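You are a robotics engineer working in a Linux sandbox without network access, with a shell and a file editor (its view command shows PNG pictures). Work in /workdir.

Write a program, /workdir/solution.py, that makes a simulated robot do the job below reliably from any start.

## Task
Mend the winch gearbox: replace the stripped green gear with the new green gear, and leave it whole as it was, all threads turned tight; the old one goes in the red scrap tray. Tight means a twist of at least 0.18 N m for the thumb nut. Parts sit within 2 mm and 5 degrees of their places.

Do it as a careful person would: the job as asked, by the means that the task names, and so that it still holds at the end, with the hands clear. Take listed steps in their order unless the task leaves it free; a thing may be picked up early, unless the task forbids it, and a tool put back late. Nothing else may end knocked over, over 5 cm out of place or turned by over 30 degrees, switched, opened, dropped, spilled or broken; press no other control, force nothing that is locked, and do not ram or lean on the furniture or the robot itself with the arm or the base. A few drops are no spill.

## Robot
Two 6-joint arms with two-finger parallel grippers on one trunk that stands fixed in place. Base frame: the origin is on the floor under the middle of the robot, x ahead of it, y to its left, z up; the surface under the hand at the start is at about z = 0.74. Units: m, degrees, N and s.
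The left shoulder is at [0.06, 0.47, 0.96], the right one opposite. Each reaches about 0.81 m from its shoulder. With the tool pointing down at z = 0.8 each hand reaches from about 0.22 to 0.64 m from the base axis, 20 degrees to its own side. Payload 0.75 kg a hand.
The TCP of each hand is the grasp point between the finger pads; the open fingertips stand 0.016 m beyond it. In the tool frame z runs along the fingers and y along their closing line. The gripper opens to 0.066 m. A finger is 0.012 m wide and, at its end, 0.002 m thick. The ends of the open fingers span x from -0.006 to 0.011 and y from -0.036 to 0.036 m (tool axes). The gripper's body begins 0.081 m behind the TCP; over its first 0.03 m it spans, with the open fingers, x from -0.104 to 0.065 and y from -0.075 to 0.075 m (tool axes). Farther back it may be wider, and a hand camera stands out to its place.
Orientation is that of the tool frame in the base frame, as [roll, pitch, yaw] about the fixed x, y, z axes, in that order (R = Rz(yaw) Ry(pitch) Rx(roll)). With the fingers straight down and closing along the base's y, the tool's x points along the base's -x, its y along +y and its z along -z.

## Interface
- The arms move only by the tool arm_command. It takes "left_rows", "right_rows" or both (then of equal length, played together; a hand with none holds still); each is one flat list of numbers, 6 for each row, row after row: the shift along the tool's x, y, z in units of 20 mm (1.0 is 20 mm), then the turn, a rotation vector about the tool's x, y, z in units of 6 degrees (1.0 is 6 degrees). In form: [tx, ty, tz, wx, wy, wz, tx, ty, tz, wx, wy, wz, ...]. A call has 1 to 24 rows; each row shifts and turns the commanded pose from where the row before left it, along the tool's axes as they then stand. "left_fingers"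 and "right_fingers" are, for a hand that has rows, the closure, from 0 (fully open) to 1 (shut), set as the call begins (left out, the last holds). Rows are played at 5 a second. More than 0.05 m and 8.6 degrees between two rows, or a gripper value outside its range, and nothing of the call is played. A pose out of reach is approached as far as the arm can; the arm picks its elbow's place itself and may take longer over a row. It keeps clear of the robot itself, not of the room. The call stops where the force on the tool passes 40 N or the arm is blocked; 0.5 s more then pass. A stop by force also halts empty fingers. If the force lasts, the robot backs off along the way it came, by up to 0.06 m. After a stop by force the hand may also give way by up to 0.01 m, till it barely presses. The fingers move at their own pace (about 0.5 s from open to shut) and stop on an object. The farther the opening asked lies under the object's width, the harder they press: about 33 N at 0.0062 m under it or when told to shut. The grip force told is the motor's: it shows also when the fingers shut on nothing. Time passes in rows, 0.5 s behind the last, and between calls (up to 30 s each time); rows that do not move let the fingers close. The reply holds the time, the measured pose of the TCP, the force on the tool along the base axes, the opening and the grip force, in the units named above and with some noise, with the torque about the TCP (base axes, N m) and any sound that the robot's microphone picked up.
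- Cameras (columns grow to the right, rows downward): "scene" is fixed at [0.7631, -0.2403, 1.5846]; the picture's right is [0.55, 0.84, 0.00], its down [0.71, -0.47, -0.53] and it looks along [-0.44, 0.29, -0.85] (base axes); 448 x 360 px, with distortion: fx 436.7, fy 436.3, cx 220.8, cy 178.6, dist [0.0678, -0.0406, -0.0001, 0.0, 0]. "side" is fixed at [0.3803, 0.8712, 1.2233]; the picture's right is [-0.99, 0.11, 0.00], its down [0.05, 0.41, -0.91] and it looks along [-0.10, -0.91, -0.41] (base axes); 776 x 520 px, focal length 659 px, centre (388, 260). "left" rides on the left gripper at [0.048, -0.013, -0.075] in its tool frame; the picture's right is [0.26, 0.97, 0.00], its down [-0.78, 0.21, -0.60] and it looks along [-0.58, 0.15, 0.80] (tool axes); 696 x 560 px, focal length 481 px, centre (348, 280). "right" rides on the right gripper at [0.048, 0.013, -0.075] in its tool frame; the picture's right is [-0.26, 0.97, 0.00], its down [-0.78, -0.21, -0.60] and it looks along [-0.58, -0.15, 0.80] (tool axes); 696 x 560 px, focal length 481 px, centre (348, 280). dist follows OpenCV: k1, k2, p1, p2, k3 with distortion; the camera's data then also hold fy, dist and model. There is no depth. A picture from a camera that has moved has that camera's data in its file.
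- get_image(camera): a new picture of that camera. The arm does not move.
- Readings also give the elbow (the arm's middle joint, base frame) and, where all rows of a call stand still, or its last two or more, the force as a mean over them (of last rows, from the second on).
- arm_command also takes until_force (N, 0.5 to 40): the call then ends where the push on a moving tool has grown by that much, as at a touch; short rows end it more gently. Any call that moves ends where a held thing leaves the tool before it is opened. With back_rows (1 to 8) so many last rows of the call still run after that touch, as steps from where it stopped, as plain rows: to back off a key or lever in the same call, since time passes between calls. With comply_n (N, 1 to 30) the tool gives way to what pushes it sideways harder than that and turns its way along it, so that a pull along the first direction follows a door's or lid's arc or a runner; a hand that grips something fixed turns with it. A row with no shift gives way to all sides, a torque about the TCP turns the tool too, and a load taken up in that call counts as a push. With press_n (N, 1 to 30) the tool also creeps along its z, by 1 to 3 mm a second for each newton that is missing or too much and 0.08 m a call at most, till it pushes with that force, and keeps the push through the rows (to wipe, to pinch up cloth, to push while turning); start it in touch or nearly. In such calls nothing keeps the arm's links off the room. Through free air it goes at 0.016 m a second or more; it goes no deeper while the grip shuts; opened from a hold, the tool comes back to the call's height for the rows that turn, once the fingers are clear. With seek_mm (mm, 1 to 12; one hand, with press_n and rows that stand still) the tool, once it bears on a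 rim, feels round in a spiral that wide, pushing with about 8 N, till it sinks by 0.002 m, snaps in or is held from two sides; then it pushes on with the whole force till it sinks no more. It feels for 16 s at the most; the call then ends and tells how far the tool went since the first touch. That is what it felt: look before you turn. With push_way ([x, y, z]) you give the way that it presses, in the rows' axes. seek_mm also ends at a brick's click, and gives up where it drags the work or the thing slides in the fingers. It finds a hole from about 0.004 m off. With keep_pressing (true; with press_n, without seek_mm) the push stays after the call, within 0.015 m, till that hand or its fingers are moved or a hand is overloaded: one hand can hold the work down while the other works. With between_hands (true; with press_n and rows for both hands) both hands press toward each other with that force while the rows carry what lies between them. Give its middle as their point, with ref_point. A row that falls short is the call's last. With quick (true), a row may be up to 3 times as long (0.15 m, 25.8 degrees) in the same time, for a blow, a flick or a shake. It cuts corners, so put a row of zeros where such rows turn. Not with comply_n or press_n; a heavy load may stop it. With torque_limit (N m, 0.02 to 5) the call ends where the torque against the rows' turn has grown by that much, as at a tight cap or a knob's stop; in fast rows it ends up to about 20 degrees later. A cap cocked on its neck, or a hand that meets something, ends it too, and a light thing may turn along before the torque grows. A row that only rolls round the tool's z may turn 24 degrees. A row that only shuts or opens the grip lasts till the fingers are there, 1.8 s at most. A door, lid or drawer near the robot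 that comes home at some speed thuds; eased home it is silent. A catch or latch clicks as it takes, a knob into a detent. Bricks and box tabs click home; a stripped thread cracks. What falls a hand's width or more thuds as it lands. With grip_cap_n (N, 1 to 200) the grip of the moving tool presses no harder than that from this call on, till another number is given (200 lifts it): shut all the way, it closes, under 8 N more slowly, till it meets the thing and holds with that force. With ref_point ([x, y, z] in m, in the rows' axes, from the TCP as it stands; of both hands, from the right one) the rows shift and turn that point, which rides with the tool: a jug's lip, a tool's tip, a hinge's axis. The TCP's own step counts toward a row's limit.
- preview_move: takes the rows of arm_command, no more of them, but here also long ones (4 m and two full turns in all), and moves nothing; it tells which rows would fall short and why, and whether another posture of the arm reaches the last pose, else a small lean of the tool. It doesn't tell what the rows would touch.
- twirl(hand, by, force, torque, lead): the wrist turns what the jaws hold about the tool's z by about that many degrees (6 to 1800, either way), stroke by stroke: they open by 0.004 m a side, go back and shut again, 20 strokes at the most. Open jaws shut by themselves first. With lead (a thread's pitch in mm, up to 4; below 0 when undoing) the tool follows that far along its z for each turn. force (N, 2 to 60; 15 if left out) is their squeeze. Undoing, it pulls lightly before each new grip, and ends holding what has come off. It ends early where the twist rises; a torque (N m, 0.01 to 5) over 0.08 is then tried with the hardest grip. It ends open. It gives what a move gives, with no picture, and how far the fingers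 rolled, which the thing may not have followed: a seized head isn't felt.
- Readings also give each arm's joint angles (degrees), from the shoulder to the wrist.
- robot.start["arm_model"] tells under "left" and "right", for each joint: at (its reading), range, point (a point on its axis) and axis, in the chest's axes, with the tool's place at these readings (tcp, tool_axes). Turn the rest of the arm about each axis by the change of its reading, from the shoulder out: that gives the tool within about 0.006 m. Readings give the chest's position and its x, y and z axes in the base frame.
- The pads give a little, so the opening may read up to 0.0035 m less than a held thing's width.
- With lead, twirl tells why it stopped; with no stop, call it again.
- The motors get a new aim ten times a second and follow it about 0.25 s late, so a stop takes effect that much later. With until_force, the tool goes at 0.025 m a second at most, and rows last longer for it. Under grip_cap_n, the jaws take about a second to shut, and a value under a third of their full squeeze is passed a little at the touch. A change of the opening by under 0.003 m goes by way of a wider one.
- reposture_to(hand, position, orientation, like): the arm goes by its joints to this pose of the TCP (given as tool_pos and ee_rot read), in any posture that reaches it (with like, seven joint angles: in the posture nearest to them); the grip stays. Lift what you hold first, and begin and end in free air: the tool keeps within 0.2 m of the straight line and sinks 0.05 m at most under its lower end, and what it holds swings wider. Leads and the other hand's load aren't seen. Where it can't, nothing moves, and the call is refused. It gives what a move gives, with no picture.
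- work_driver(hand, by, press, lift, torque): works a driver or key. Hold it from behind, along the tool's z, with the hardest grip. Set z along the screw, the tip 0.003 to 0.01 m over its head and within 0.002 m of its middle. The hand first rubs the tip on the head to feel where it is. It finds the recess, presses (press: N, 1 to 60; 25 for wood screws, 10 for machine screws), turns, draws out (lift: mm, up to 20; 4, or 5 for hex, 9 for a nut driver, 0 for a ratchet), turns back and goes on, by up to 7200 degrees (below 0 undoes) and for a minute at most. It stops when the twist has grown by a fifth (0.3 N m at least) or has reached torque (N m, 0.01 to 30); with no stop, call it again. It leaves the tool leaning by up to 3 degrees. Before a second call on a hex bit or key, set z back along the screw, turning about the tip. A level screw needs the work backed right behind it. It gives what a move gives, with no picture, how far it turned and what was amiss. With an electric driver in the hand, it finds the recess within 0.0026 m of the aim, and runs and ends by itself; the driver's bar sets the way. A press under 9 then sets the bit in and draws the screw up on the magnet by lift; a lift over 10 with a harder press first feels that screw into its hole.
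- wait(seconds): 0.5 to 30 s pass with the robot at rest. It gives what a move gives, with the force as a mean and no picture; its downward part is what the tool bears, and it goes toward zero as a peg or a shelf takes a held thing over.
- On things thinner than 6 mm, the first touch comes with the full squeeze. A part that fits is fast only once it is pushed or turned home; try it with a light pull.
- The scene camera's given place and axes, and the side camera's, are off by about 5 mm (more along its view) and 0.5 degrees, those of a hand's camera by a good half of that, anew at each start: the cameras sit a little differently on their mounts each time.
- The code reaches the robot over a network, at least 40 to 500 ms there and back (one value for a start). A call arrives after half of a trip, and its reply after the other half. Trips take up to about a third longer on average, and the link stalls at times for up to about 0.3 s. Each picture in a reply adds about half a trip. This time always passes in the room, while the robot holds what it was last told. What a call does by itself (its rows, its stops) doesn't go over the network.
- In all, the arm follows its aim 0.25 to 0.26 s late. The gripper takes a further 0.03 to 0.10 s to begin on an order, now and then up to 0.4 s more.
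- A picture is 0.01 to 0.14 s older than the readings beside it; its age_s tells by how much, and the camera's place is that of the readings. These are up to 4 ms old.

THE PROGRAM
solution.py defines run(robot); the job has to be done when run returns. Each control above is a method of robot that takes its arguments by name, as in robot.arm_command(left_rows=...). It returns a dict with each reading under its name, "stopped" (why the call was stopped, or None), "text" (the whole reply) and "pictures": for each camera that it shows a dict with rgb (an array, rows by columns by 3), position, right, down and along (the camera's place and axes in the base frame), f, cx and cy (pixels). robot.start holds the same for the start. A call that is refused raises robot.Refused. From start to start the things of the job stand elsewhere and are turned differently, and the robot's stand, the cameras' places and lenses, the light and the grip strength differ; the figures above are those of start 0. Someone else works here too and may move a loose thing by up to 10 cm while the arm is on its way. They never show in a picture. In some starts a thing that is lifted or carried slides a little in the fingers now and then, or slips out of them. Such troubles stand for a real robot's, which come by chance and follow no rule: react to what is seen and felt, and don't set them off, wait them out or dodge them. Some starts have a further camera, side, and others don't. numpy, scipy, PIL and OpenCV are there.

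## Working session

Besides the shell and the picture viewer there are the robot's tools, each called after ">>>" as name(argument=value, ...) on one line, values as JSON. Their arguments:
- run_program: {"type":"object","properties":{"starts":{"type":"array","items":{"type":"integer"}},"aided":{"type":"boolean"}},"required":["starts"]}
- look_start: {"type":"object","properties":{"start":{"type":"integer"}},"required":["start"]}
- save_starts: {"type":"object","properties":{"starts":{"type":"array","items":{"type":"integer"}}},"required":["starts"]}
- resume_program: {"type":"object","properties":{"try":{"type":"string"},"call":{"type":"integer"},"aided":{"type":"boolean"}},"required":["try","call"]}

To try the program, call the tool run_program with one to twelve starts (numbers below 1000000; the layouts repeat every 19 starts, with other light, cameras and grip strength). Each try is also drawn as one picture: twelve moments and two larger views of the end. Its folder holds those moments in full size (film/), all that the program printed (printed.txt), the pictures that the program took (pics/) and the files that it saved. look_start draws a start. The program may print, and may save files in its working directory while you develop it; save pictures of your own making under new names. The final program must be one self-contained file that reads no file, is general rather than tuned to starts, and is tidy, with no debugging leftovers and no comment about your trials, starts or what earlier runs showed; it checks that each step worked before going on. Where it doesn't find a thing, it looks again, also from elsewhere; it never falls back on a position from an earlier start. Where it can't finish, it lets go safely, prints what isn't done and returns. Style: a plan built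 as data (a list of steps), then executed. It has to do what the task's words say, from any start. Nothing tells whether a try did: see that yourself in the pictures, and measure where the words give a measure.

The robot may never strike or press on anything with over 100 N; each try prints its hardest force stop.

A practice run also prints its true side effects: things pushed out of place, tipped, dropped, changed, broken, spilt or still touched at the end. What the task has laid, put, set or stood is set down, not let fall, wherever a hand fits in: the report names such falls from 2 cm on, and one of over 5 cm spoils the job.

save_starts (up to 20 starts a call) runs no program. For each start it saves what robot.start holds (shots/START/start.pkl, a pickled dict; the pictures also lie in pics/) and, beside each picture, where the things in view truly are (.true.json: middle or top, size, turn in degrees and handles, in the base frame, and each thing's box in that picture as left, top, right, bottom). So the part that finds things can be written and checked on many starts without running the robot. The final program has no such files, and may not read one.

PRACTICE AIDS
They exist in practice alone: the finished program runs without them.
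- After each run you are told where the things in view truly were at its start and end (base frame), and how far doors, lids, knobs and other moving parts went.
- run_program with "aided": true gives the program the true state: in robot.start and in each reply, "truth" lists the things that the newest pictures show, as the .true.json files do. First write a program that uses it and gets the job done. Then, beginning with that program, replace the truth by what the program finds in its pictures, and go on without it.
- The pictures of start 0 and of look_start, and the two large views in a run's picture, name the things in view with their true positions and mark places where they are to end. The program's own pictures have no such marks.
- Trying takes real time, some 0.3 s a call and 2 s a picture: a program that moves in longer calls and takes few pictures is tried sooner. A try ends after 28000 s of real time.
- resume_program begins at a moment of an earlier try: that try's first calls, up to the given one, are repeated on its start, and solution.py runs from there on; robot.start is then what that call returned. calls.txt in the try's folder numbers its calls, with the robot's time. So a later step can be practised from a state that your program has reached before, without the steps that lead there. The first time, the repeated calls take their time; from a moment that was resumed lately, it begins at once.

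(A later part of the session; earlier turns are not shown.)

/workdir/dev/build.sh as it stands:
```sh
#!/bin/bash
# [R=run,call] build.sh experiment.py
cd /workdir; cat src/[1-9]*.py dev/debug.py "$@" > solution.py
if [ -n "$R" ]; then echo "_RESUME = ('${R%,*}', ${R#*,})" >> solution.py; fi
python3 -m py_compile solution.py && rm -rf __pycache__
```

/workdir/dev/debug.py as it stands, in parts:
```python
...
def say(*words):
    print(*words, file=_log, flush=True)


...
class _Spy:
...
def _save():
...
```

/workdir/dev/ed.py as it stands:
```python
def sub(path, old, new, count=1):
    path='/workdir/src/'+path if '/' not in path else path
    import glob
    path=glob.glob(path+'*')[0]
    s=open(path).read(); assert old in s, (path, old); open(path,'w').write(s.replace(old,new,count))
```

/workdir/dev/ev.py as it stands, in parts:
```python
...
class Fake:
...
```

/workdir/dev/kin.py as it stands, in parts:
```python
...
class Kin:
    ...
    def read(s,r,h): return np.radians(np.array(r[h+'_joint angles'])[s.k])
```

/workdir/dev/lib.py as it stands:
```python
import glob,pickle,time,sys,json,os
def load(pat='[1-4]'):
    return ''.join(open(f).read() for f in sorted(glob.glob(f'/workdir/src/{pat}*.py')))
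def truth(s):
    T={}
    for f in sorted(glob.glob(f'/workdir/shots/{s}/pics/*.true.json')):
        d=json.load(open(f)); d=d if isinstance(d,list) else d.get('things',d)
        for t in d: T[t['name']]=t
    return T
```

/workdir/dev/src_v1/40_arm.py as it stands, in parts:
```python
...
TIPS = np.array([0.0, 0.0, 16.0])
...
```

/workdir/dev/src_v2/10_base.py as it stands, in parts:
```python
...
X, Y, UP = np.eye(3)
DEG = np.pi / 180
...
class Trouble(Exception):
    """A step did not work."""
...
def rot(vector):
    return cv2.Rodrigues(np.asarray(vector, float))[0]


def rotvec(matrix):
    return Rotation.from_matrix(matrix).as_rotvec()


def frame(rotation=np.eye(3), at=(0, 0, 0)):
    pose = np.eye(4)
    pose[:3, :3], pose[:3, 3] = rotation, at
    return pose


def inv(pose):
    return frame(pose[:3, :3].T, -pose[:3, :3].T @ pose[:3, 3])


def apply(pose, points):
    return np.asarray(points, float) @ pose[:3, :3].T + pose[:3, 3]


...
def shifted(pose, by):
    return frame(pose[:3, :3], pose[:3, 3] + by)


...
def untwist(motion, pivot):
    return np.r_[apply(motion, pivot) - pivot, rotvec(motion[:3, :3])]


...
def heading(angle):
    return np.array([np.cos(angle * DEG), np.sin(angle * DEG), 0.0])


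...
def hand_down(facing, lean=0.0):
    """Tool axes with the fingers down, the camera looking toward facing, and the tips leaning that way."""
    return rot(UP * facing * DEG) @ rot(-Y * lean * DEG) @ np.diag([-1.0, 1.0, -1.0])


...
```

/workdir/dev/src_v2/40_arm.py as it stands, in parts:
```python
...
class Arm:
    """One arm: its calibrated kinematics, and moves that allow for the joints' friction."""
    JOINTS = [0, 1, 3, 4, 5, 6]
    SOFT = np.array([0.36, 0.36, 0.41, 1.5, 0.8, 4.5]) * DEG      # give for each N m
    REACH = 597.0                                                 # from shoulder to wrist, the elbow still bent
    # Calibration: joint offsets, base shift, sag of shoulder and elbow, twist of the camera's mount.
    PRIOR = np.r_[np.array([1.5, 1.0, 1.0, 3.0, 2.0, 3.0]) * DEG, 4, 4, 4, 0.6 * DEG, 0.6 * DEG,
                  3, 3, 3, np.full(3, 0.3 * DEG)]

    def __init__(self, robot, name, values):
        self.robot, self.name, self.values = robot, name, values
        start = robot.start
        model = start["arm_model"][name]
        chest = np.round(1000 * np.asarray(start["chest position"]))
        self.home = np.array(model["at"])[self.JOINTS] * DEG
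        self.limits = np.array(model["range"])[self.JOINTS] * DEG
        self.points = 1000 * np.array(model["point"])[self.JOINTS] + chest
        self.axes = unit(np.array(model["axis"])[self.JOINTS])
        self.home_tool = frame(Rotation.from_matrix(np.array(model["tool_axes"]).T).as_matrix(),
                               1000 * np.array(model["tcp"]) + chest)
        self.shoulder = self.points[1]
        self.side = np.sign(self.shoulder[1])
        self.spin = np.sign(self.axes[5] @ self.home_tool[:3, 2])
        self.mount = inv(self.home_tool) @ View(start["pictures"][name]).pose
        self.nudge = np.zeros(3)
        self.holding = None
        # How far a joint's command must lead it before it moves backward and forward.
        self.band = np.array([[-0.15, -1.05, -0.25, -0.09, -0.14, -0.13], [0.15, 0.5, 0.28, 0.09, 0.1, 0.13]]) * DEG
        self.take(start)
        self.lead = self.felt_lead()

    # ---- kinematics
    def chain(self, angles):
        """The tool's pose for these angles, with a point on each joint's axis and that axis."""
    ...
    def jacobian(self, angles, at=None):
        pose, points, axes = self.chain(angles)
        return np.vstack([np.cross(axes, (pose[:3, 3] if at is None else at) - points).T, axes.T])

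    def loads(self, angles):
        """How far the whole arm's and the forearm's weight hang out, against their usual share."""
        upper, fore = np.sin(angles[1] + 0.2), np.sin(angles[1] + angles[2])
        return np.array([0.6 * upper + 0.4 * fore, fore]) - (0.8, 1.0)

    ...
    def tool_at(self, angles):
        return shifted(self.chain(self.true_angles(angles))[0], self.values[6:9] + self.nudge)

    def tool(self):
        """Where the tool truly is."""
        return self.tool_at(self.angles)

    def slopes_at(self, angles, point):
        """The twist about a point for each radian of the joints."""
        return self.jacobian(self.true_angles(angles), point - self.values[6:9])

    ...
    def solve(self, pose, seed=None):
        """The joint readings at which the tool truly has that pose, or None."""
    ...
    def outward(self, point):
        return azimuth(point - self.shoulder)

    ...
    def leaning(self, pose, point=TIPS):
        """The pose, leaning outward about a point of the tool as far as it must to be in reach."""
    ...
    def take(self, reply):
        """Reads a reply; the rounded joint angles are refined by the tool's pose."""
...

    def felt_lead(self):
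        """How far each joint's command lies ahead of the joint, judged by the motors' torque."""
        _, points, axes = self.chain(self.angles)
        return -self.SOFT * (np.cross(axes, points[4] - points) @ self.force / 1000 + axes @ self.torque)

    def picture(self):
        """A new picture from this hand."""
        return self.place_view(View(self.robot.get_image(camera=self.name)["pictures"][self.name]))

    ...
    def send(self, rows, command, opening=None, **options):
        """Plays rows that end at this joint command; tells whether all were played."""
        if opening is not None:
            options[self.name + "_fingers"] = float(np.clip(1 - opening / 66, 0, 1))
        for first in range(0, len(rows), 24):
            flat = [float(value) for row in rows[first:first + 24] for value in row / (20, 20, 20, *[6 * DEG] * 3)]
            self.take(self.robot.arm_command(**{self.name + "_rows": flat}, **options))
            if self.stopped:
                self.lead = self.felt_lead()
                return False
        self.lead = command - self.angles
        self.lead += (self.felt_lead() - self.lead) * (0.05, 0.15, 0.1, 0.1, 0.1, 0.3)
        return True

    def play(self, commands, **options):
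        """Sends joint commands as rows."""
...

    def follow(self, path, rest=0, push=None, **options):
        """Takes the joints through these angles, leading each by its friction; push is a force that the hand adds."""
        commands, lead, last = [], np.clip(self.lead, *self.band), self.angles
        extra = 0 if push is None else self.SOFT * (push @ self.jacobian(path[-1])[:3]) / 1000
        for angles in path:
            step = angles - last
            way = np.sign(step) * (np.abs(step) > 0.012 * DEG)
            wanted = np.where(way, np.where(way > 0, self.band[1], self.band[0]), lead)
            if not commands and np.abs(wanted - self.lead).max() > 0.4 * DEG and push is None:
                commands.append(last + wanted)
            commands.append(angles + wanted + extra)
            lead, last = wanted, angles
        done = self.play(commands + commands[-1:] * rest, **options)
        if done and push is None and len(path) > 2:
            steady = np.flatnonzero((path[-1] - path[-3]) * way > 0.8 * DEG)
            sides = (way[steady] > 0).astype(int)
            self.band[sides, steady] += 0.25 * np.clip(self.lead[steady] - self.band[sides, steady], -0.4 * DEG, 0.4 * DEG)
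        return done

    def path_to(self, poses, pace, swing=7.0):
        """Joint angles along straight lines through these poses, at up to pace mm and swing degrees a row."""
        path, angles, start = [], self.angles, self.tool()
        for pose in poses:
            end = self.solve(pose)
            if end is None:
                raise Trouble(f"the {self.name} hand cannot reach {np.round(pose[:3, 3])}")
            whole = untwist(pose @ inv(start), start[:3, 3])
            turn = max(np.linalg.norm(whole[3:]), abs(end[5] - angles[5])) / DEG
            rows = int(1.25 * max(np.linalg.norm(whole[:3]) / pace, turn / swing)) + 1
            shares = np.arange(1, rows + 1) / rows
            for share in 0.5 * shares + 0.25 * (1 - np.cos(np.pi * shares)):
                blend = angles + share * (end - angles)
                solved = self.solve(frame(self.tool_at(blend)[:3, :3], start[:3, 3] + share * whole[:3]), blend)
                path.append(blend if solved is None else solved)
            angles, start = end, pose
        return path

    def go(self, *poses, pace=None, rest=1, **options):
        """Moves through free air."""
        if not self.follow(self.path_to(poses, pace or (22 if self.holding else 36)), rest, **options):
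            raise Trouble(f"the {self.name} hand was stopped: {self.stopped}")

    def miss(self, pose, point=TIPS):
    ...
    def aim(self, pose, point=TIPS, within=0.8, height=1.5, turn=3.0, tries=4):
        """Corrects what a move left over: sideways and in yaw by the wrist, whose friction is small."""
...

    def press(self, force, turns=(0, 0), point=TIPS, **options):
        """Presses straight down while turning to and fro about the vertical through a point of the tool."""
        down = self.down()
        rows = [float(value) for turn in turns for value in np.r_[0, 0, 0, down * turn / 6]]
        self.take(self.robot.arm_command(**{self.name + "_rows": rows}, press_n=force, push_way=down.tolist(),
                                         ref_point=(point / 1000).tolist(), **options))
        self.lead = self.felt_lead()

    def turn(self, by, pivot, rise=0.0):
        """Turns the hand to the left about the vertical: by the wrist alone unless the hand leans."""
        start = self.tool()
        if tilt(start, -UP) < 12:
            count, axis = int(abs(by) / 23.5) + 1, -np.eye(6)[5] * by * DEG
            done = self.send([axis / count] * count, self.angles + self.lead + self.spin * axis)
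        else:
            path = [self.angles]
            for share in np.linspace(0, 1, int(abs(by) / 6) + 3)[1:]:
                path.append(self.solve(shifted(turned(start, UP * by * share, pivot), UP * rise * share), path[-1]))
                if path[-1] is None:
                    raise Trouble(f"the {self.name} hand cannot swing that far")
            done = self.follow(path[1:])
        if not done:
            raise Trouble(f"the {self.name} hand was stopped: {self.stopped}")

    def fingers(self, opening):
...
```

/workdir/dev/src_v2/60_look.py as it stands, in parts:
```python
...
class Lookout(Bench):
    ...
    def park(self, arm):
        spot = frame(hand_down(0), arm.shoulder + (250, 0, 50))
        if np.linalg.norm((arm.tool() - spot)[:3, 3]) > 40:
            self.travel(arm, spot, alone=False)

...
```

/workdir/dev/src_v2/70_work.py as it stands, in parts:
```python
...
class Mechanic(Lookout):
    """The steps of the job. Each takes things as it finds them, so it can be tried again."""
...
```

View /workdir/dev/m.png

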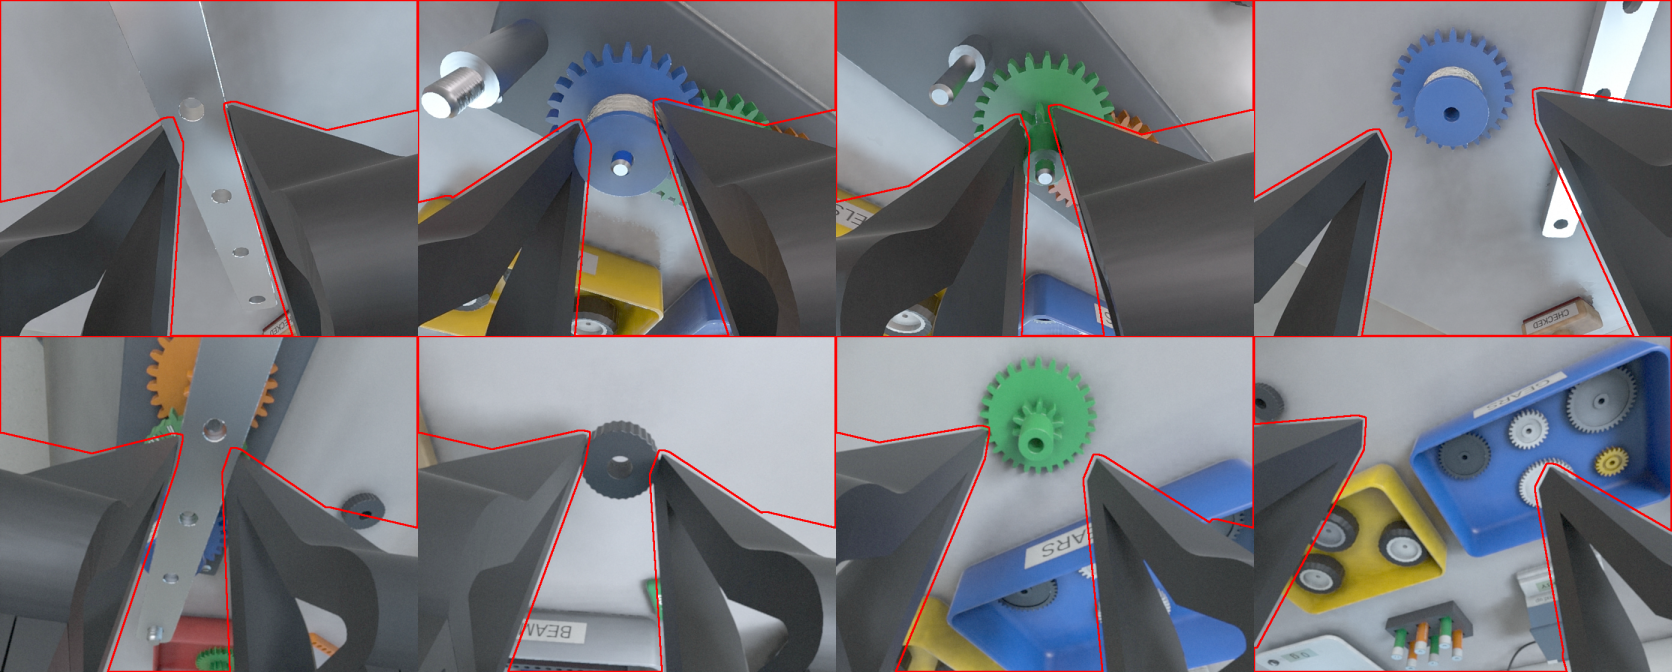

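```bash
cd /workdir/dev && python3 - <<'E'
from ed import sub
sub('40','''    REACH = 597.0 ''','''    SAG = np.array([0, -1.25, -0.55, 0, 0, 0]) * DEG              # give under the arm's own weight
    FRICTION = np.array([0.15, 1.0, 0.35, 0.12, 0.18, 0.13]) * DEG
    FELT = np.diag(np.array([0.13, 0.28, 0.3, 0.18, 0.26, 0.3]) * DEG) ** 2
    REACH = 597.0 ''')
sub('40','''        # How far a joint's command must lead it before it moves backward and forward.
        self.band = np.array([[-0.15, -1.05, -0.25, -0.09, -0.14, -0.13], [0.15, 0.5, 0.28, 0.09, 0.1, 0.13]]) * DEG
        self.take(start)
        self.lead = self.felt_lead()
''','''        self.friction, self.slack, self.ways = self.FRICTION.copy(), np.zeros(6), np.zeros(6)
        self.take(start)
        self.feel()
''')
s=open('/workdir/src/40_arm.py').read()
a=s.index('    def felt_lead'); b=s.index('    def picture')
s=s[:a]+'''    def weights(self, angles):
        """How heavily each joint is loaded by the arm itself."""
        return np.r_[1, np.maximum(self.loads(angles) + (0.8, 1.0), 0.25), 1, 1, 1]

    def felt_lead(self):
        """How far each joint's command lies ahead of the joint, judged by the motors' torque."""
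        _, points, axes = self.chain(self.angles)
        torques = np.cross(axes, points[4] - points) @ self.force / 1000 + axes @ self.torque
        return self.SAG * self.weights(self.angles) - self.SOFT * torques

    def feel(self, command=None):
        """Keeps track of the command, which is never told: by the rows sent, if any, and by the torques."""
        slopes, doubt = self.jacobian(self.angles, self.shoulder), self.FELT
        if command is None:
            self.lead, self.slack = self.felt_lead(), np.zeros(6)
        else:
            doubt = np.linalg.solve(slopes, np.linalg.solve(slopes, self.lead_doubt).T) + self.FELT / 100
            gain = doubt @ np.linalg.inv(doubt + self.FELT)
            change = gain @ (self.felt_lead() - command + self.angles)
            self.lead, self.slack, doubt = command - self.angles + change, self.slack + change, doubt - gain @ doubt
        self.lead_doubt = slopes @ doubt @ slopes.T

    def band(self, angles):
        """The middle and the half width of the leads at which each joint sticks."""
        return self.SAG * self.weights(angles) + self.slack, self.friction * self.weights(angles)

'''+s[b:]
s=s.replace('''            if self.stopped:
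                self.lead = self.felt_lead()
                return False
        self.lead = command - self.angles
        self.lead += (self.felt_lead() - self.lead) * (0.05, 0.15, 0.1, 0.1, 0.1, 0.3)
        return True
''','''            if self.stopped:
                break
        self.feel(None if self.stopped else command)
        return not self.stopped
''')
a=s.index('    def follow'); b=s.index('    def path_to')
s=s[:a]+'''    def follow(self, path, rest=0, free=True, **options):
        """Takes the joints through these angles, leading each by its friction; free is false where they may meet something."""
        fine = np.abs(path[-1] - self.angles).max() < 8 * DEG
        self.slack *= fine
        middle, half = self.band(self.angles)
        commands, last, ways, sides = [], self.angles, np.zeros(6), np.clip((self.lead - middle) / half, -1, 1)
        for angles in path:
            ways = np.where(np.abs(angles - last) > 0.012 * DEG, np.sign(angles - last), ways)
            middle, half = self.band(angles)
            lead = middle + half * np.where(ways, ways, sides)
            if not commands and np.abs(lead - self.lead).max() > 0.4 * DEG:
                commands.append(last + lead)
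            commands.append(angles + lead)
            last = angles
        if not self.play(commands + commands[-1:] * rest, **options):
            raise Trouble(f"the {self.name} hand was stopped")
        if free and (fine or _VARIANT[0]):
            middle, half = self.band(self.angles)
            change = np.clip((self.lead - middle - half * ways) * np.abs(ways), -0.5 * DEG, 0.5 * DEG)
            self.slack = np.clip(self.slack + change, -0.9 * DEG, 0.9 * DEG)
            turned_back = fine * (ways * self.ways < 0)
            self.friction = np.clip(self.friction + 0.15 * turned_back * ways * change, self.FRICTION / 2, 2 * self.FRICTION)
        self.ways = np.where(ways, ways, self.ways)

'''+s[b:]
s=s.replace('''        if not self.follow(self.path_to(poses, pace or (22 if self.holding else 36)), rest, **options):
            raise Trouble(f"the {self.name} hand was stopped: {self.stopped}")
''','''        self.follow(self.path_to(poses, pace or (22 if self.holding else 36)), rest, **options)
''')
a=s.index('    def aim'); b=s.index('    def press')
s=s[:a]+'''    def aim(self, pose, point=TIPS, within=0.8, height=1.5, turn=3.0):
        """Corrects what a move left over, by the wrist where it can; tells whether the tool is nearly there."""
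        for tries_left in range(6, -1, -1):
            miss = np.r_[self.miss(pose, point), rotvec((pose @ inv(self.tool()))[:3, :3])[2]]
            high, beside = abs(miss[2]) > height, np.linalg.norm(miss[:2])
            _AIMS.append(miss)
            if not tries_left or (beside < within and not high and abs(miss[3]) < turn * DEG):
                return beside < within + 1.5 and abs(miss[2]) < height + 1.5
            slopes = self.slopes_at(self.angles, apply(self.tool(), point))[[0, 1, 2, 5]]
            rows, joints = ([0, 1, 2, 3], [1, 3, 4, 5]) if high else ([0, 1, 3], [3, 4, 5])
            step = np.zeros(6)
            step[joints] = np.linalg.solve(slopes[rows][:, joints], miss[rows])
            tilted = (self.tool_at(self.angles + step) @ inv(pose))[2, 2] < np.cos(1.5 * DEG)
            whole = self.solve(pose, self.angles) if tilted else None
            self.follow([self.angles + step if whole is None else whole], rest=1)

    def sink(self, by):
        """Goes slowly down; where something is in the way, the soft joints press on it."""
        self.go(shifted(self.tool(), -UP * by), pace=2.5, free=False)

    def nod_way(self, point):
        """How a point of the room that rides with the tool moves as the shoulder alone lowers it by 1 mm."""
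        way = self.slopes_at(self.angles, point)[:3, 1]
        return way / -way[2]

    def nod(self, by):
        """Lowers the hand a little by the shoulder alone, which keeps to its line better than all joints together."""
        step = np.eye(6)[1] * by / -self.slopes_at(self.angles, self.tool()[:3, 3])[2, 1]
        self.follow([self.angles + share * step for share in np.linspace(0, 1, int(by / 2) + 2)[1:]], rest=1, free=False)

'''+s[b:]
s=s.replace('''ref_point=(point / 1000).tolist(), **options))
        self.lead = self.felt_lead()''','''ref_point=(point / 1000).tolist(), **options))
        self.feel()''')
s=s.replace('''            done = self.send([axis / count] * count, self.angles + self.lead + self.spin * axis)
''','''            if not self.send([axis / count] * count, self.angles + self.lead + self.spin * axis):
                raise Trouble(f"the {self.name} hand was stopped")
''').replace('''            done = self.follow(path[1:])
        if not done:
            raise Trouble(f"the {self.name} hand was stopped: {self.stopped}")
''','''            self.follow(path[1:], free=False)
''')
open('/workdir/src/40_arm.py','w').write(s)
E
cat > y2.py <<'E'
_VARIANT=[0]; _AIMS=[]
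def run(robot):
    robot=_Spy(robot); b=Mechanic(robot); rng=np.random.default_rng(1); out=[]
    try:
        for arm in b.arms:
            b.park(b.arms[arm is b.arms[0]])
            for k in range(16):
                _VARIANT[0]=k%2
                az=(45 if k%4<2 else -5)*-arm.side+rng.uniform(-10,10); r=rng.uniform(440,570) if k%4<2 else rng.uniform(290,380)
                at=arm.shoulder*(1,1,0)+r*heading(az)+UP*925
                pose=arm.leaning(frame(hand_down(arm.outward(at)+rng.uniform(-60,60)),at))
                def rec(name,p):
                    m=arm.miss(p); R=rot(-UP*az*DEG); e=np.r_[R@m,R@rotvec((p@inv(arm.tool()))[:3,:3])/DEG]; out.append((name,k%2,k%4<2,e,len(_AIMS))); say(arm.name,k,name,e,len(_AIMS),'slack',arm.slack/DEG,'f',arm.friction/DEG); _AIMS.clear()
                arm.go(arm.leaning(shifted(pose,UP*40)),pose); rec('long',pose)
                if k%8<4: arm.aim(pose,within=1.5,height=4); rec('aim0',pose)
                low=shifted(pose,-UP*30); arm.go(low,pace=6); rec('down'+str(int(k%8<4)),low)
                arm.aim(low,within=0.4,height=1.5,turn=0.15); rec('aim',low)
                t=arm.tool(); p=apply(t,TIPS); w=arm.nod_way(p); arm.nod(6); d=apply(arm.tool(),TIPS)-p
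                rec('nod',shifted(t,w*-d[2])); say('   nodded',d[2])
                t=arm.tool(); arm.go(shifted(t,UP*20),pace=4); rec('up',shifted(t,UP*20))
    except Exception:
        import traceback; print(traceback.format_exc())
    _pickle.dump(out,open('out.pkl','wb')); _save()
E
./build.sh dev/y2.py
```

```text
(no output)
```

>>> run_program(starts=[4,7,9], aided=true)

```text
start 4: the program ran to its end; ended at 486 s after 285 calls; force stops 0; side effects: none; picture: runs/024_start4/film.png
truly, at the start (base frame, m): gearbox case middle [0.479, -0.094, 0.786], turned -97.0 degrees; orange gear middle [0.481, -0.076, 0.795], turned -97.0 degrees; green gear middle [0.461, 0.157, 0.765], turned 129.0 degrees; blue drum gear middle [0.472, -0.148, 0.804], turned -97.0 degrees; bridge bar middle [0.479, -0.094, 0.822], turned -97.0 degrees; thumb nut middle [0.492, 0.005, 0.832], turned -97.0 degrees; thumb nut middle [0.466, -0.194, 0.832], turned -97.0 degrees; stripped green gear middle [0.479, -0.113, 0.8], turned -97.0 degrees; winch scrap top [0.466, -0.357, 0.744], turned -81.0 degrees; peg board middle [0.447, 0.209, 0.752], turned -85.0 degrees; red scrap tray middle [0.466, -0.357, 0.755], turned -81.0 degrees; twenty-four-tooth gear middle [0.63, 0.07, 0.747], turned -50.0 degrees; thirty-six-tooth gear middle [0.63, 0.011, 0.747], turned -78.0 degrees; forty-tooth gear middle [0.63, 0.129, 0.747], turned -126.0 degrees; gears tray middle [0.66, 0.07, 0.76], turned -90.0 degrees; nine-hole beam middle [0.61, -0.31, 0.745], turned -28.0 degrees
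truly, at the end (base frame, m): gearbox case middle [0.479, -0.094, 0.786], turned -97.0 degrees; orange gear middle [0.481, -0.076, 0.795], turned -97.0 degrees; green gear middle [0.461, 0.157, 0.765], turned 129.0 degrees; blue drum gear middle [0.472, -0.148, 0.804], turned -97.0 degrees; bridge bar middle [0.479, -0.094, 0.822], turned -97.0 degrees; thumb nut middle [0.492, 0.005, 0.832], turned -97.0 degrees; thumb nut middle [0.466, -0.194, 0.832], turned -97.0 degrees; stripped green gear middle [0.479, -0.113, 0.8], turned -97.0 degrees; winch scrap top [0.466, -0.357, 0.744], turned -81.0 degrees; red scrap tray middle [0.466, -0.357, 0.755], turned -81.0 degrees; programming lead plug middle [0.582, 0.619, 0.968], turned -90.0 degrees; main mouse middle [0.466, 0.574, 0.761], turned -48.0 degrees; hard mouse pad middle [0.437, 0.593, 0.741], turned -87.0 degrees; main mouse second button middle [0.496, 0.581, 0.767], slid to -0.0 (shut 0.0, open 0.001); top drawer middle [0.508, -0.55, 0.603], slid to 0.0 (shut 0.0, open 0.38); thirty-six-tooth gear middle [0.64, -0.39, 0.743], turned -90.0 degrees
truly, parts that move: main mouse second button slides from 0 (shut) to 1 (open) mm: -0 at the start, -0 to -0 on the way, -0 at the end; top drawer slides from 0 (shut) to 380 (open) mm: 0 at the start, 0 to 0 on the way, 0 at the end; generator crank turns from 0 (shut) to 360 (open) degrees: -0 at the start, -0 to -0 on the way, -0 at the end; generator pinion turns from 0 (shut) to 360 (open) degrees: 0 at the start, 0 to 0 on the way, 0 at the end

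start 7: the program ran to its end; ended at 57 s after 29 calls; force stops 1, the hardest at 42 N; side effects: tower is still touched; picture: runs/024_start7/film.png
truly, at the start (base frame, m): gearbox case middle [0.288, -0.021, 0.786], turned -89.0 degrees; orange gear middle [0.288, -0.003, 0.795], turned -89.0 degrees; green gear middle [0.431, 0.13, 0.757], turned -106.0 degrees; blue drum gear middle [0.289, -0.075, 0.804], turned -89.0 degrees; bridge bar middle [0.288, -0.021, 0.822], turned -89.0 degrees; thumb nut middle [0.286, 0.079, 0.832], turned -89.0 degrees; thumb nut middle [0.29, -0.121, 0.832], turned -89.0 degrees; stripped green gear middle [0.291, -0.039, 0.8], turned -89.0 degrees; winch scrap top [0.365, -0.288, 0.744], turned -81.0 degrees; red scrap tray middle [0.365, -0.288, 0.755], turned -81.0 degrees; nine-hole beam middle [0.51, -0.26, 0.745], turned -28.0 degrees; thirty-six-tooth gear middle [0.53, 0.061, 0.747], turned -78.0 degrees; twenty-four-tooth gear middle [0.53, 0.12, 0.747], turned -50.0 degrees; thirty-six-tooth gear middle [0.54, -0.34, 0.743], turned -90.0 degrees; model wheel middle [0.544, -0.1, 0.755], turned -58.0 degrees; peg board middle [0.316, 0.253, 0.752], turned -92.0 degrees
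truly, at the end (base frame, m): gearbox case middle [0.288, -0.021, 0.786], turned -89.0 degrees; orange gear middle [0.288, -0.003, 0.795], turned -89.0 degrees; green gear middle [0.431, 0.13, 0.757], turned -106.0 degrees; blue drum gear middle [0.289, -0.075, 0.804], turned -89.0 degrees; bridge bar middle [0.288, -0.021, 0.822], turned -89.0 degrees; thumb nut middle [0.286, 0.079, 0.832], turned -89.0 degrees; thumb nut middle [0.29, -0.121, 0.832], turned -89.0 degrees; stripped green gear middle [0.291, -0.039, 0.8], turned -89.0 degrees; winch scrap top [0.365, -0.288, 0.744], turned -81.0 degrees; tower power button middle [0.504, 0.571, 0.854], slid to -0.0 (shut 0.0, open 0.002); memory stick middle [0.484, 0.434, 0.744], turned -70.0 degrees; main mouse second button middle [0.396, 0.631, 0.767], slid to -0.0 (shut 0.0, open 0.001); main mouse middle [0.366, 0.624, 0.761], turned -48.0 degrees; eleven-hole beam middle [0.556, 0.34, 0.749], turned -91.0 degrees; beams tray middle [0.57, 0.34, 0.76], turned -90.0 degrees; thirteen-hole beam middle [0.584, 0.349, 0.749], turned -91.0 degrees
truly, parts that move: tower power button slides from 0 (shut) to 2 (open) mm: -0 at the start, -0 to -0 on the way, -0 at the end; main mouse second button slides from 0 (shut) to 1 (open) mm: -0 at the start, -0 to -0 on the way, -0 at the end
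Traceback (most recent call last):
  File "solution.py", line 1984, in run
    if k%8<4: arm.aim(pose,within=1.5,height=4); rec('aim0',pose)
              ~~~~~~~^^^^^^^^^^^^^^^^^^^^^^^^^^
  File "solution.py", line 1014, in aim
    self.follow([self.angles + step if whole is None else whole], rest=1)
    ~~~~~~~~~~~^^^^^^^^^^^^^^^^^^^^^^^^^^^^^^^^^^^^^^^^^^^^^^^^^^^^^^^^^^
  File "solution.py", line 965, in follow
    raise Trouble(f"the {self.name} hand was stopped")
<run_path>.Trouble: the left hand was stopped

start 9: the program ran to its end; ended at 516 s after 305 calls; force stops 0; side effects: none; picture: runs/024_start9/film.png
truly, at the start (base frame, m): gearbox case middle [0.379, -0.157, 0.786], turned -101.0 degrees; orange gear middle [0.383, -0.139, 0.795], turned -101.0 degrees; green gear middle [0.385, 0.178, 0.764], turned -152.0 degrees; blue drum gear middle [0.369, -0.21, 0.804], turned -101.0 degrees; bridge bar middle [0.379, -0.157, 0.822], turned -101.0 degrees; thumb nut middle [0.398, -0.058, 0.832], turned -101.0 degrees; thumb nut middle [0.361, -0.255, 0.832], turned -101.0 degrees; stripped green gear middle [0.378, -0.175, 0.8], turned -101.0 degrees; winch scrap top [0.41, -0.366, 0.744], turned -83.0 degrees; red scrap tray middle [0.41, -0.366, 0.755], turned -83.0 degrees; peg board middle [0.418, 0.126, 0.752], turned -83.0 degrees; nine-hole beam middle [0.56, -0.36, 0.745], turned -28.0 degrees; model wheel middle [0.594, -0.2, 0.755], turned -58.0 degrees; twenty-four-tooth gear middle [0.58, 0.02, 0.747], turned -50.0 degrees; thirty-six-tooth gear middle [0.58, -0.039, 0.747], turned -78.0 degrees; thirty-six-tooth gear middle [0.59, -0.44, 0.743], turned -90.0 degrees
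truly, at the end (base frame, m): gearbox case middle [0.379, -0.157, 0.786], turned -101.0 degrees; orange gear middle [0.383, -0.139, 0.795], turned -101.0 degrees; green gear middle [0.385, 0.178, 0.764], turned -152.0 degrees; blue drum gear middle [0.369, -0.21, 0.804], turned -101.0 degrees; bridge bar middle [0.379, -0.157, 0.822], turned -101.0 degrees; thumb nut middle [0.398, -0.058, 0.832], turned -101.0 degrees; thumb nut middle [0.361, -0.255, 0.832], turned -101.0 degrees; stripped green gear middle [0.378, -0.175, 0.8], turned -101.0 degrees; winch scrap top [0.41, -0.366, 0.744], turned -83.0 degrees; programming lead plug middle [0.532, 0.569, 0.968], turned -90.0 degrees; red scrap tray middle [0.41, -0.366, 0.755], turned -83.0 degrees; main mouse middle [0.416, 0.524, 0.761], turned -48.0 degrees; main mouse second button middle [0.446, 0.531, 0.767], slid to -0.0 (shut 0.0, open 0.001); hard mouse pad middle [0.387, 0.543, 0.741], turned -87.0 degrees; thirty-six-tooth gear middle [0.59, -0.44, 0.743], turned -90.0 degrees; generator crank middle [0.663, -0.6, 0.823], turned to -0.0 degrees (shut 0.0, open 360.0)
truly, parts that move: generator crank turns from 0 (shut) to 360 (open) degrees: -0 at the start, -0 to -0 on the way, -0 at the end; main mouse second button slides from 0 (shut) to 1 (open) mm: -0 at the start, -0 to -0 on the way, -0 at the end; generator pinion turns from 0 (shut) to 360 (open) degrees: 0 at the start, 0 to 0 on the way, 0 at the end; top drawer slides from 0 (shut) to 380 (open) mm: 0 at the start, 0 to 0 on the way, 0 at the end
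```

```bash
cd /workdir/dev && cat > q9.py <<'E'
from ev import *
out=sum([pickle.load(open(f,'rb')) for f in glob.glob(f'/workdir/runs/{sys.argv[1]}_*/out.pkl')],[])
for name in ('long','aim0','down0','down1','aim','nod','up'):
    for v in (0,1):
        e=np.array([o[3] for o in out if o[0]==name and o[1]==v]); n=[o[4] for o in out if o[0]==name and o[1]==v]
        if len(e): print(name,v,len(e),'mean',e.mean(0),'rms',np.sqrt((e**2).mean(0)),'max',np.abs(e).max(0)[:3],np.bincount(n) if max(n) else '')
E
python3 q9.py 024 | sed 's/  */ /g; s/\[ /[/g; s/ \]/]/g'; grep -h "^right" ../runs/024_start9/log.txt | sed -n '45,75p' | sed 's/  */ /g; s/\[ /[/g; s/ \]/]/g'; grep -h nodded ../runs/024_start9/log.txt | awk '{printf "%.1f ",$2}'
```

```text
long 0 34 mean [-0.17 -0.23 1.32 -0.01 -0.16 -0.04] rms [0.89 1.27 2.34 0.19 0.25 0.18] max [2.03 2.71 7.64] 
long 1 34 mean [-0.24 -0.55 0.95 -0.01 -0.05 -0.23] rms [1.26 2.56 3.33 0.15 0.47 1.38] max [3.98 14.09 15.29] 
aim0 0 18 mean [-0. 0.03 0.4 0.02 -0.21 -0.] rms [0.71 0.71 1.37 0.34 0.38 0.18] max [1.31 1.4 2.75] [0 8 4 3 2 0 1]
aim0 1 17 mean [0.05 -0.39 1.45 -0.03 -0.09 -0.03] rms [0.68 0.65 2.16 0.24 0.32 0.16] max [1.23 1.16 3.51] [0 6 5 5 0 1]
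down0 0 16 mean [-0.2 0.3 1.24 0.02 -0.14 0.01] rms [0.68 0.91 1.61 0.16 0.23 0.15] max [1.42 2.07 2.88] 
down0 1 16 mean [0.03 0.13 0.3 -0.05 -0.09 -0.03] rms [0.47 0.59 1.27 0.09 0.15 0.13] max [0.99 1.37 2.98] 
down1 0 18 mean [-0.51 -0.04 0.68 -0.02 -0.05 -0.03] rms [1.36 0.62 1.66 0.15 0.37 0.19] max [2.97 1.34 4.96] 
down1 1 17 mean [-0.2 0.52 0.46 0.02 -0.05 0.05] rms [0.99 0.99 1.14 0.15 0.19 0.17] max [2.06 1.94 3.01] 
aim 0 34 mean [0.11 0.03 0.1 -0.01 0.09 -0.03] rms [0.78 0.46 1.07 0.23 0.37 0.16] max [2.49 1.71 3.21] [0 1 2 3 2 2 3 21]
aim 1 33 mean [0.01 -0.1 0.14 -0.07 0.14 -0.03] rms [0.43 0.45 1.01 0.34 0.29 0.15] max [1.11 1.64 2.42] [0 5 0 2 4 4 3 15]
nod 0 34 mean [-0.06 -0.01 0. -0.03 -0.78 -0.02] rms [0.77 0.73 0. 0.2 0.83 0.18] max [1.62 1.92 0.] 
nod 1 33 mean [-0.07 0.18 0. 0.03 -0.67 -0.05] rms [1.04 0.69 0. 0.19 0.74 0.16] max [2.69 2.52 0.] 
up 0 34 mean [0.45 -0.09 0.54 0.02 -0.11 -0.02] rms [1.37 0.47 1.5 0.08 0.35 0.11] max [2.7 1.72 3.71] 
up 1 33 mean [0.24 -0.09 0.41 0. -0.04 -0.03] rms [1.79 0.36 1.66 0.09 0.4 0.09] max [3.85 1.01 3.67] 
right 8 long [-2.03 -1.56 0.31 -0.21 0.02 0.04] 0 slack [-0.04 0.05 -0.13 -0.05 0.04 0.02] f [0.12 1.1 0.28 0.24 0.16 0.14]
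right 8 aim0 [1.18 -0.06 1.04 0.22 -0.9 -0.07] 2 slack [-0.06 0.08 -0.23 -0.01 -0.18 0.07] f [0.12 1.1 0.28 0.24 0.12 0.14]
right 8 down1 [-1.83 -0.39 1.42 -0.24 -0.13 0.12] 0 slack [-0.01 -0.38 0.23 -0.23 -0.4 0.1] f [0.11 1.1 0.28 0.2 0.16 0.14]
right 8 aim [0.88 0.01 1.76 -0.21 -0.58 -0.17] 7 slack [0.05 -0.31 0.28 -0.16 -0.04 0.15] f [0.11 1.1 0.28 0.11 0.24 0.1]
right 8 nod [-1.14 0.28 0. 0.1 -0.63 -0.02] 0 slack [0.05 -0.29 0.23 -0.15 -0.02 0.13] f [0.11 1.1 0.28 0.11 0.24 0.1]
right 8 up [1.87 0.64 1.14 0.18 -0.21 0.02] 0 slack [0.06 -0.15 -0.27 -0.17 0.1 0.11] f [0.11 1.07 0.36 0.11 0.26 0.1]
right 9 long [-1.51 0.25 3.53 -0.03 -0.08 0.23] 0 slack [0.06 -0.47 0.29 0.01 0.15 -0.19] f [0.11 1.07 0.36 0.11 0.26 0.1]
right 9 aim0 [0.35 -0.27 -2.37 -0.14 0.28 -0.12] 3 slack [0.06 -0.22 0.39 -0.01 0.31 0.08] f [0.11 1.03 0.36 0.12 0.31 0.12]
right 9 down1 [2.06 1.59 2.01 0.17 -0.41 0.39] 0 slack [0.04 -0.2 -0.01 0.16 0.29 -0.22] f [0.11 1.03 0.36 0.1 0.31 0.12]
right 9 aim [0.47 0.27 1.78 -0.25 0.09 0.1] 7 slack [0.01 -0.41 -0.21 -0.01 -0.29 -0.01] f [0.11 1.05 0.36 0.1 0.32 0.1]
right 9 nod [-2.69 0.16 0. -0.01 0.22 0.06] 0 slack [-0. -0.43 -0.2 -0. -0.3 0.] f [0.11 1.05 0.36 0.1 0.32 0.1]
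right 9 up [-0.88 -0.33 -0.14 -0.07 0.36 -0.05] 0 slack [-0. -0.32 -0.38 0.01 0.1 -0.01] f [0.11 1.03 0.38 0.1 0.36 0.1]
right 10 long [1.31 -0.31 -1.71 0.15 -0.09 -0.03] 0 slack [0.03 -0.06 0.04 -0.06 0.09 0.09] f [0.11 1.03 0.38 0.1 0.36 0.1]
right 10 aim0 [1.31 -0.31 -1.71 0.15 -0.09 -0.03] 1 slack [0.03 -0.06 0.04 -0.06 0.09 0.09] f [0.11 1.03 0.38 0.1 0.36 0.1]
right 10 down1 [-1.02 -0.02 0.8 0.14 -0.03 0.1] 0 slack [-0.03 -0.29 0.23 0.04 0.14 -0.13] f [0.11 1.03 0.38 0.12 0.36 0.14]
right 10 aim [0.8 -0.45 -0.34 -0.2 -0.1 -0.55] 7 slack [-0.04 -0.33 0.15 0.05 -0.2 0.21] f [0.11 1.04 0.38 0.12 0.26 0.08]
right 10 nod [0.96 0.1 0. -0.27 -0.72 0.22] 0 slack [-0.06 -0.36 0.17 0.06 -0.21 0.17] f [0.11 1.04 0.38 0.12 0.26 0.08]
right 10 up [0.46 0.66 0.8 0. 0.03 -0.06] 0 slack [-0.08 -0.33 -0.07 0.07 -0. 0.13] f [0.11 1.04 0.42 0.12 0.26 0.08]
right 11 long [1.3 1.15 -1.21 0.13 -0.09 0.01] 0 slack [0.1 0.21 -0.08 0.16 -0.23 0.04] f [0.11 1.04 0.42 0.12 0.26 0.08]
right 11 aim0 [-0.99 -0.26 0.39 -0.26 0.44 0.01] 2 slack [0.11 0.2 -0.05 0.05 0.21 0.1] f [0.11 1.04 0.42 0.1 0.26 0.07]
right 11 down1 [0.23 -0.15 3.01 -0.07 -0.27 0.02] 0 slack [0.1 -0.22 -0.09 -0.02 0.4 0.11] f [0.11 1.04 0.42 0.11 0.26 0.08]
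right 11 aim [0.18 -0.09 0.36 0.13 0.18 -0.04] 3 slack [0.08 -0.21 -0.11 -0.07 -0.05 0.12] f [0.11 1.04 0.42 0.11 0.21 0.08]
right 11 nod [-0.83 0.64 0. 0.16 -0.63 0.05] 0 slack [0.08 -0.2 -0.09 -0.06 -0.06 0.12] f [0.11 1.04 0.42 0.11 0.21 0.08]
right 11 up [-1.67 -0.01 2.03 0.04 -0.31 -0.06] 0 slack [0.06 -0.65 0.31 -0.06 -0.15 0.1] f [0.11 1.11 0.35 0.11 0.19 0.08]
right 12 long [1.09 -2.11 2.41 -0.03 -0.15 0.16] 0 slack [0.08 -0.1 0.19 -0.1 -0.11 0.01] f [0.11 1.11 0.35 0.11 0.19 0.08]
right 12 down0 [-0.23 -0.56 1.04 -0.02 -0.14 0.01] 0 slack [-0.01 -0.29 0.25 -0.12 -0.14 -0.04] f [0.12 1.11 0.35 0.11 0.19 0.08]
right 12 aim [0.23 0.05 -0.92 -0.22 0.62 -0.51] 7 slack [-0.01 -0.27 0.35 -0.28 -0.15 0.15] f [0.12 1.1 0.35 0.13 0.13 0.07]
right 12 nod [-1.53 0.35 0. 0.03 -0.11 0.01] 0 slack [-0.02 -0.29 0.38 -0.28 -0.18 0.12] f [0.12 1.1 0.35 0.13 0.13 0.07]
right 12 up [0.71 -0.03 2.05 -0.11 -0.22 -0.01] 0 slack [-0.03 -0.41 0.18 -0.24 -0.06 0.1] f [0.12 1.12 0.37 0.13 0.15 0.07]
right 13 long [0.2 0.14 5.11 0.03 -0.43 0.23] 0 slack [0.02 -0.48 -0.07 0.05 0.17 -0.22] f [0.12 1.12 0.37 0.13 0.15 0.07]
right 13 down0 [0.54 0.55 -2.29 0.02 0.12 -0.19] 0 slack [0.01 -0.18 -0.14 0.06 0.04 0.03] f [0.12 1.12 0.37 0.13 0.15 0.07]
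-6.1 -5.6 -6.0 -5.4 -4.2 -7.2 -4.4 -5.3 -6.8 -7.0 -6.5 -4.7 -8.1 -6.3 -6.3 -5.2 -5.8 -4.6 -5.6 -5.1 -5.1 -3.0 -5.0 -5.1 -7.9 -4.8 -4.2 -5.8 -4.1 -7.8 -6.2 -5.4 
```

```bash
cd /workdir/dev && cat > q10.py <<'E'
from ev import *
exec(load('[1-7]'))
run,h,a,z=sys.argv[1],sys.argv[2],int(sys.argv[3]),int(sys.argv[4])
f=Fake(run); arm=Arm(f,h,np.zeros(17)); E=f.E
def ik(C,q):
    q=q.copy()
    for _ in range(10):
        now=arm.chain(q)[0]; q+=np.linalg.solve(arm.jacobian(q),untwist(C@inv(now),now[:3,3]))
    return q
C=arm.chain(arm.angles+arm.felt_lead())[0]
for i,(n,arg,r) in enumerate(E[:z]):
    if n!='arm_command' or h+'_rows' not in arg: continue
    rows=np.array(arg[h+'_rows']).reshape(-1,6); q0=arm.angles; c0=ik(C,q0)
    for w in rows: C=C@frame(rot(w[3:]*6*DEG),w[:3]*20)
    arm.take(r); c=ik(C,arm.angles)
    if i>=a: print(i,'%2d'%len(rows),'  '.join('%5.2f>%5.2f(%5.2f)'%(x,y,l) for x,y,l in zip(np.clip((c-c0)/DEG,-9.99,9.99),np.clip((arm.angles-q0)/DEG,-9.99,9.99),(c-arm.angles)/DEG)))
E
python3 q10.py 024_start9 right 222 262
```

```text
222  3  0.09> 0.03( 0.14)  -1.24>-0.02(-1.86)  -0.01> 0.00( 0.21)  -0.56>-0.38(-0.08)   0.32> 0.30( 0.04)   0.34> 0.11( 0.48)
223  3  0.03> 0.11( 0.06)  -0.36>-0.46(-1.76)  -0.00> 0.04( 0.17)   0.66> 0.38( 0.19)  -0.46>-0.26(-0.15)   0.08> 0.36( 0.19)
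224  2  0.11>-0.01( 0.18)   0.00>-0.01(-1.75)  -0.00>-0.02( 0.19)  -0.72> 0.02(-0.55)  -0.00> 0.01(-0.17)  -0.28>-0.37( 0.28)
225  2 -0.00> 0.09( 0.09)  -0.00> 0.00(-1.75)   0.00>-0.06( 0.25)  -0.41>-0.63(-0.33)   0.22> 0.08(-0.03)   0.45> 0.41( 0.32)
226  6  0.07> 0.21(-0.05)   2.11> 0.82(-0.46)  -0.02>-0.00( 0.23)   0.01>-0.19(-0.13)  -0.02>-0.02(-0.03)  -0.01> 0.06( 0.25)
227  9  0.23> 0.26(-0.09)  -3.25>-1.61(-2.10)  -2.32>-2.23( 0.15)   0.01> 0.05(-0.16)   3.77> 4.10(-0.37)  -0.02> 0.25(-0.03)
228 11  9.99> 9.99( 0.34)  -7.61>-9.01(-0.70)   8.62> 8.02( 0.75)   0.55> 0.56(-0.18)   0.33> 0.43(-0.47)   9.99> 9.99( 0.63)
229  9  0.05>-0.03( 0.42)   2.75> 2.88(-0.83)   3.55> 3.60( 0.70)  -0.76>-0.40(-0.53)  -6.46>-6.52(-0.40)   0.18> 0.18( 0.63)
230  3 -0.09> 0.13( 0.20)  -0.00> 0.01(-0.84)   0.00> 0.15( 0.54)   0.69> 0.02( 0.14)  -0.10>-0.31(-0.20)  -0.31> 0.11( 0.21)
231  3  0.01> 0.01( 0.20)  -1.33>-0.47(-1.71)  -0.01> 0.15( 0.39)   0.04> 0.18( 0.00)   0.26>-0.08( 0.15)  -0.07>-0.14( 0.28)
232  3 -0.00>-0.10( 0.30)   0.01>-0.10(-1.60)   0.00> 0.05( 0.33)  -0.66> 0.03(-0.68)  -0.27>-0.04(-0.08)   0.34>-0.06( 0.68)
233  6 -0.01> 0.28( 0.01)   2.01> 0.87(-0.46)   0.03> 0.12( 0.24)   0.02>-0.59(-0.07)  -0.02>-0.07(-0.03)  -0.01> 0.50( 0.16)
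234  9  0.10> 0.19(-0.07)  -3.44>-2.29(-1.61)  -1.83>-1.18(-0.41)  -0.09>-0.04(-0.12)   4.29> 3.79( 0.46)   0.22> 0.19( 0.20)
235 18  9.99> 9.99( 0.21)   9.99> 9.99(-0.54)  -9.99>-9.99( 0.67)   0.92> 0.72( 0.08)   9.99> 9.99(-0.44)  -9.99>-9.99( 0.11)
236  3 -0.00> 0.01( 0.20)  -0.00> 0.08(-0.62)  -0.66> 0.01( 0.01)  -0.69>-0.44(-0.17)   1.09> 0.82(-0.17)   0.41> 0.00( 0.52)
237  9 -0.23>-0.16( 0.14)   1.63> 1.66(-0.66)   3.82> 3.14( 0.69)   0.70> 0.48( 0.05)  -6.11>-5.57(-0.72)  -0.36>-0.09( 0.25)
238  3  0.01> 0.02( 0.13)  -0.00> 0.07(-0.73)  -0.17> 0.28( 0.23)  -0.55>-0.50( 0.00)   0.77>-0.01( 0.06)  -0.09>-0.02( 0.18)
239  3  0.02>-0.01( 0.15)  -2.03>-0.67(-2.08)  -0.01> 0.04( 0.18)   0.68> 0.74(-0.06)   0.30> 0.24( 0.12)  -0.04>-0.01( 0.14)
240  3 -0.00>-0.01( 0.16)   1.97> 0.22(-0.33)   0.01> 0.06( 0.13)  -0.59>-0.46(-0.18)  -0.54>-0.06(-0.36)  -0.05>-0.19( 0.28)
241  2  0.00>-0.00( 0.17)   0.00> 0.17(-0.50)  -0.00>-0.01( 0.15)   0.27>-0.08( 0.17)  -0.08>-0.32(-0.12)   0.40> 0.51( 0.17)
242  3 -0.00> 0.01( 0.15)   0.00> 0.06(-0.56)  -0.00> 0.03( 0.12)   0.24> 0.38( 0.03)   0.66> 0.32( 0.22)  -0.62>-0.60( 0.15)
243  3  0.00>-0.04( 0.19)  -1.69>-0.03(-2.23)  -0.01>-0.02( 0.12)  -0.42>-0.11(-0.27)  -0.54> 0.07(-0.39)   0.39>-0.00( 0.54)
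244  6 -0.00> 0.01( 0.18)   2.41> 0.94(-0.76)   0.02>-0.04( 0.18)   0.01>-0.11(-0.15)  -0.01>-0.27(-0.13)  -0.01> 0.02( 0.51)
245  9  0.00> 0.00( 0.18)  -2.72>-1.36(-2.11)  -2.11>-1.40(-0.53)  -0.01>-0.18( 0.02)   3.30> 2.97( 0.20)   0.01> 0.08( 0.44)
246 11 -9.99>-9.99( 0.06)   7.38> 6.36(-1.10)  -9.99>-9.99( 1.20)  -0.04> 0.08(-0.09)   6.11> 6.80(-0.49)  -9.99>-9.99( 0.02)
247  3 -0.00> 0.00( 0.05)   0.00> 0.02(-1.12)  -0.00> 0.52( 0.67)   0.20> 0.02( 0.09)   0.92> 0.11( 0.32)  -0.24>-0.36( 0.14)
248  3  0.01> 0.01( 0.06)  -2.43>-1.00(-2.54)  -0.04> 0.09( 0.55)   0.03> 0.10( 0.02)  -0.68>-0.10(-0.27)   0.33>-0.00( 0.47)
249  9  0.02>-0.07( 0.16)   3.42> 1.61(-0.73)   3.99> 3.79( 0.74)  -0.38>-0.32(-0.04)  -4.74>-4.72(-0.29)   0.19> 0.49( 0.17)
250  3  0.01> 0.00( 0.16)  -1.97>-0.03(-2.66)  -0.03>-0.01( 0.72)   0.64> 0.62(-0.02)  -0.44>-0.16(-0.57)  -0.71>-1.01( 0.47)
251  2  0.00> 0.01( 0.16)  -0.20>-0.15(-2.72)  -0.01> 0.06( 0.66)  -0.36>-0.32(-0.05)  -0.29>-0.31(-0.55)   0.69> 0.43( 0.72)
252  2  0.00> 0.00( 0.15)   0.00>-0.24(-2.48)  -0.00> 0.07( 0.58)   0.24> 0.01( 0.18)  -0.07>-0.40(-0.22)   0.13> 0.36( 0.49)
253  3 -0.00>-0.00( 0.16)   0.00>-0.05(-2.43)  -0.00> 0.00( 0.58)   0.12> 0.16( 0.14)   0.95> 0.59( 0.14)  -0.40> 0.03( 0.07)
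254  3 -0.00>-0.05( 0.20)   1.69> 0.27(-1.01)   0.03> 0.00( 0.61)  -0.20> 0.08(-0.13)  -0.92>-0.00(-0.79)  -0.31>-0.59( 0.34)
255  2  0.00> 0.01( 0.19)  -0.01> 0.12(-1.14)  -0.00>-0.03( 0.64)  -0.01>-0.12(-0.03)  -0.40>-0.24(-0.95)   0.48> 0.37( 0.44)
256  5 -0.00>-0.02( 0.20)   0.77> 0.50(-0.87)   0.01> 0.04( 0.61)   0.00> 0.01(-0.03)  -0.01>-0.76(-0.20)  -0.02> 0.03( 0.39)
257  9  0.01> 0.01( 0.20)  -2.88>-1.06(-2.69)  -2.78>-2.02(-0.15)  -0.02> 0.07(-0.11)   3.05> 2.72( 0.13)   0.02>-0.04( 0.44)
258 16 -9.99>-9.99(-0.20)  -9.99>-9.99(-0.37)   9.99> 9.99( 0.59)  -0.59>-0.48(-0.23)  -9.99>-9.99(-0.64)   9.99> 9.99( 0.25)
259  8 -0.02>-0.06(-0.16)   2.62> 3.17(-0.92)   2.86> 2.59( 0.87)   0.18> 0.01(-0.06)  -5.47>-5.82(-0.30)  -0.19> 0.08(-0.02)
260  3 -0.00>-0.15(-0.00)  -0.00> 0.07(-0.99)  -0.00> 0.10( 0.77)  -0.00> 0.20(-0.26)   0.99> 0.43( 0.26)  -0.14>-0.38( 0.22)
261  3  0.01> 0.01(-0.01)  -1.37>-0.18(-2.18)  -0.01> 0.05( 0.70)   0.32> 0.27(-0.21)  -0.94>-0.41(-0.26)  -0.02>-0.01( 0.21)
```

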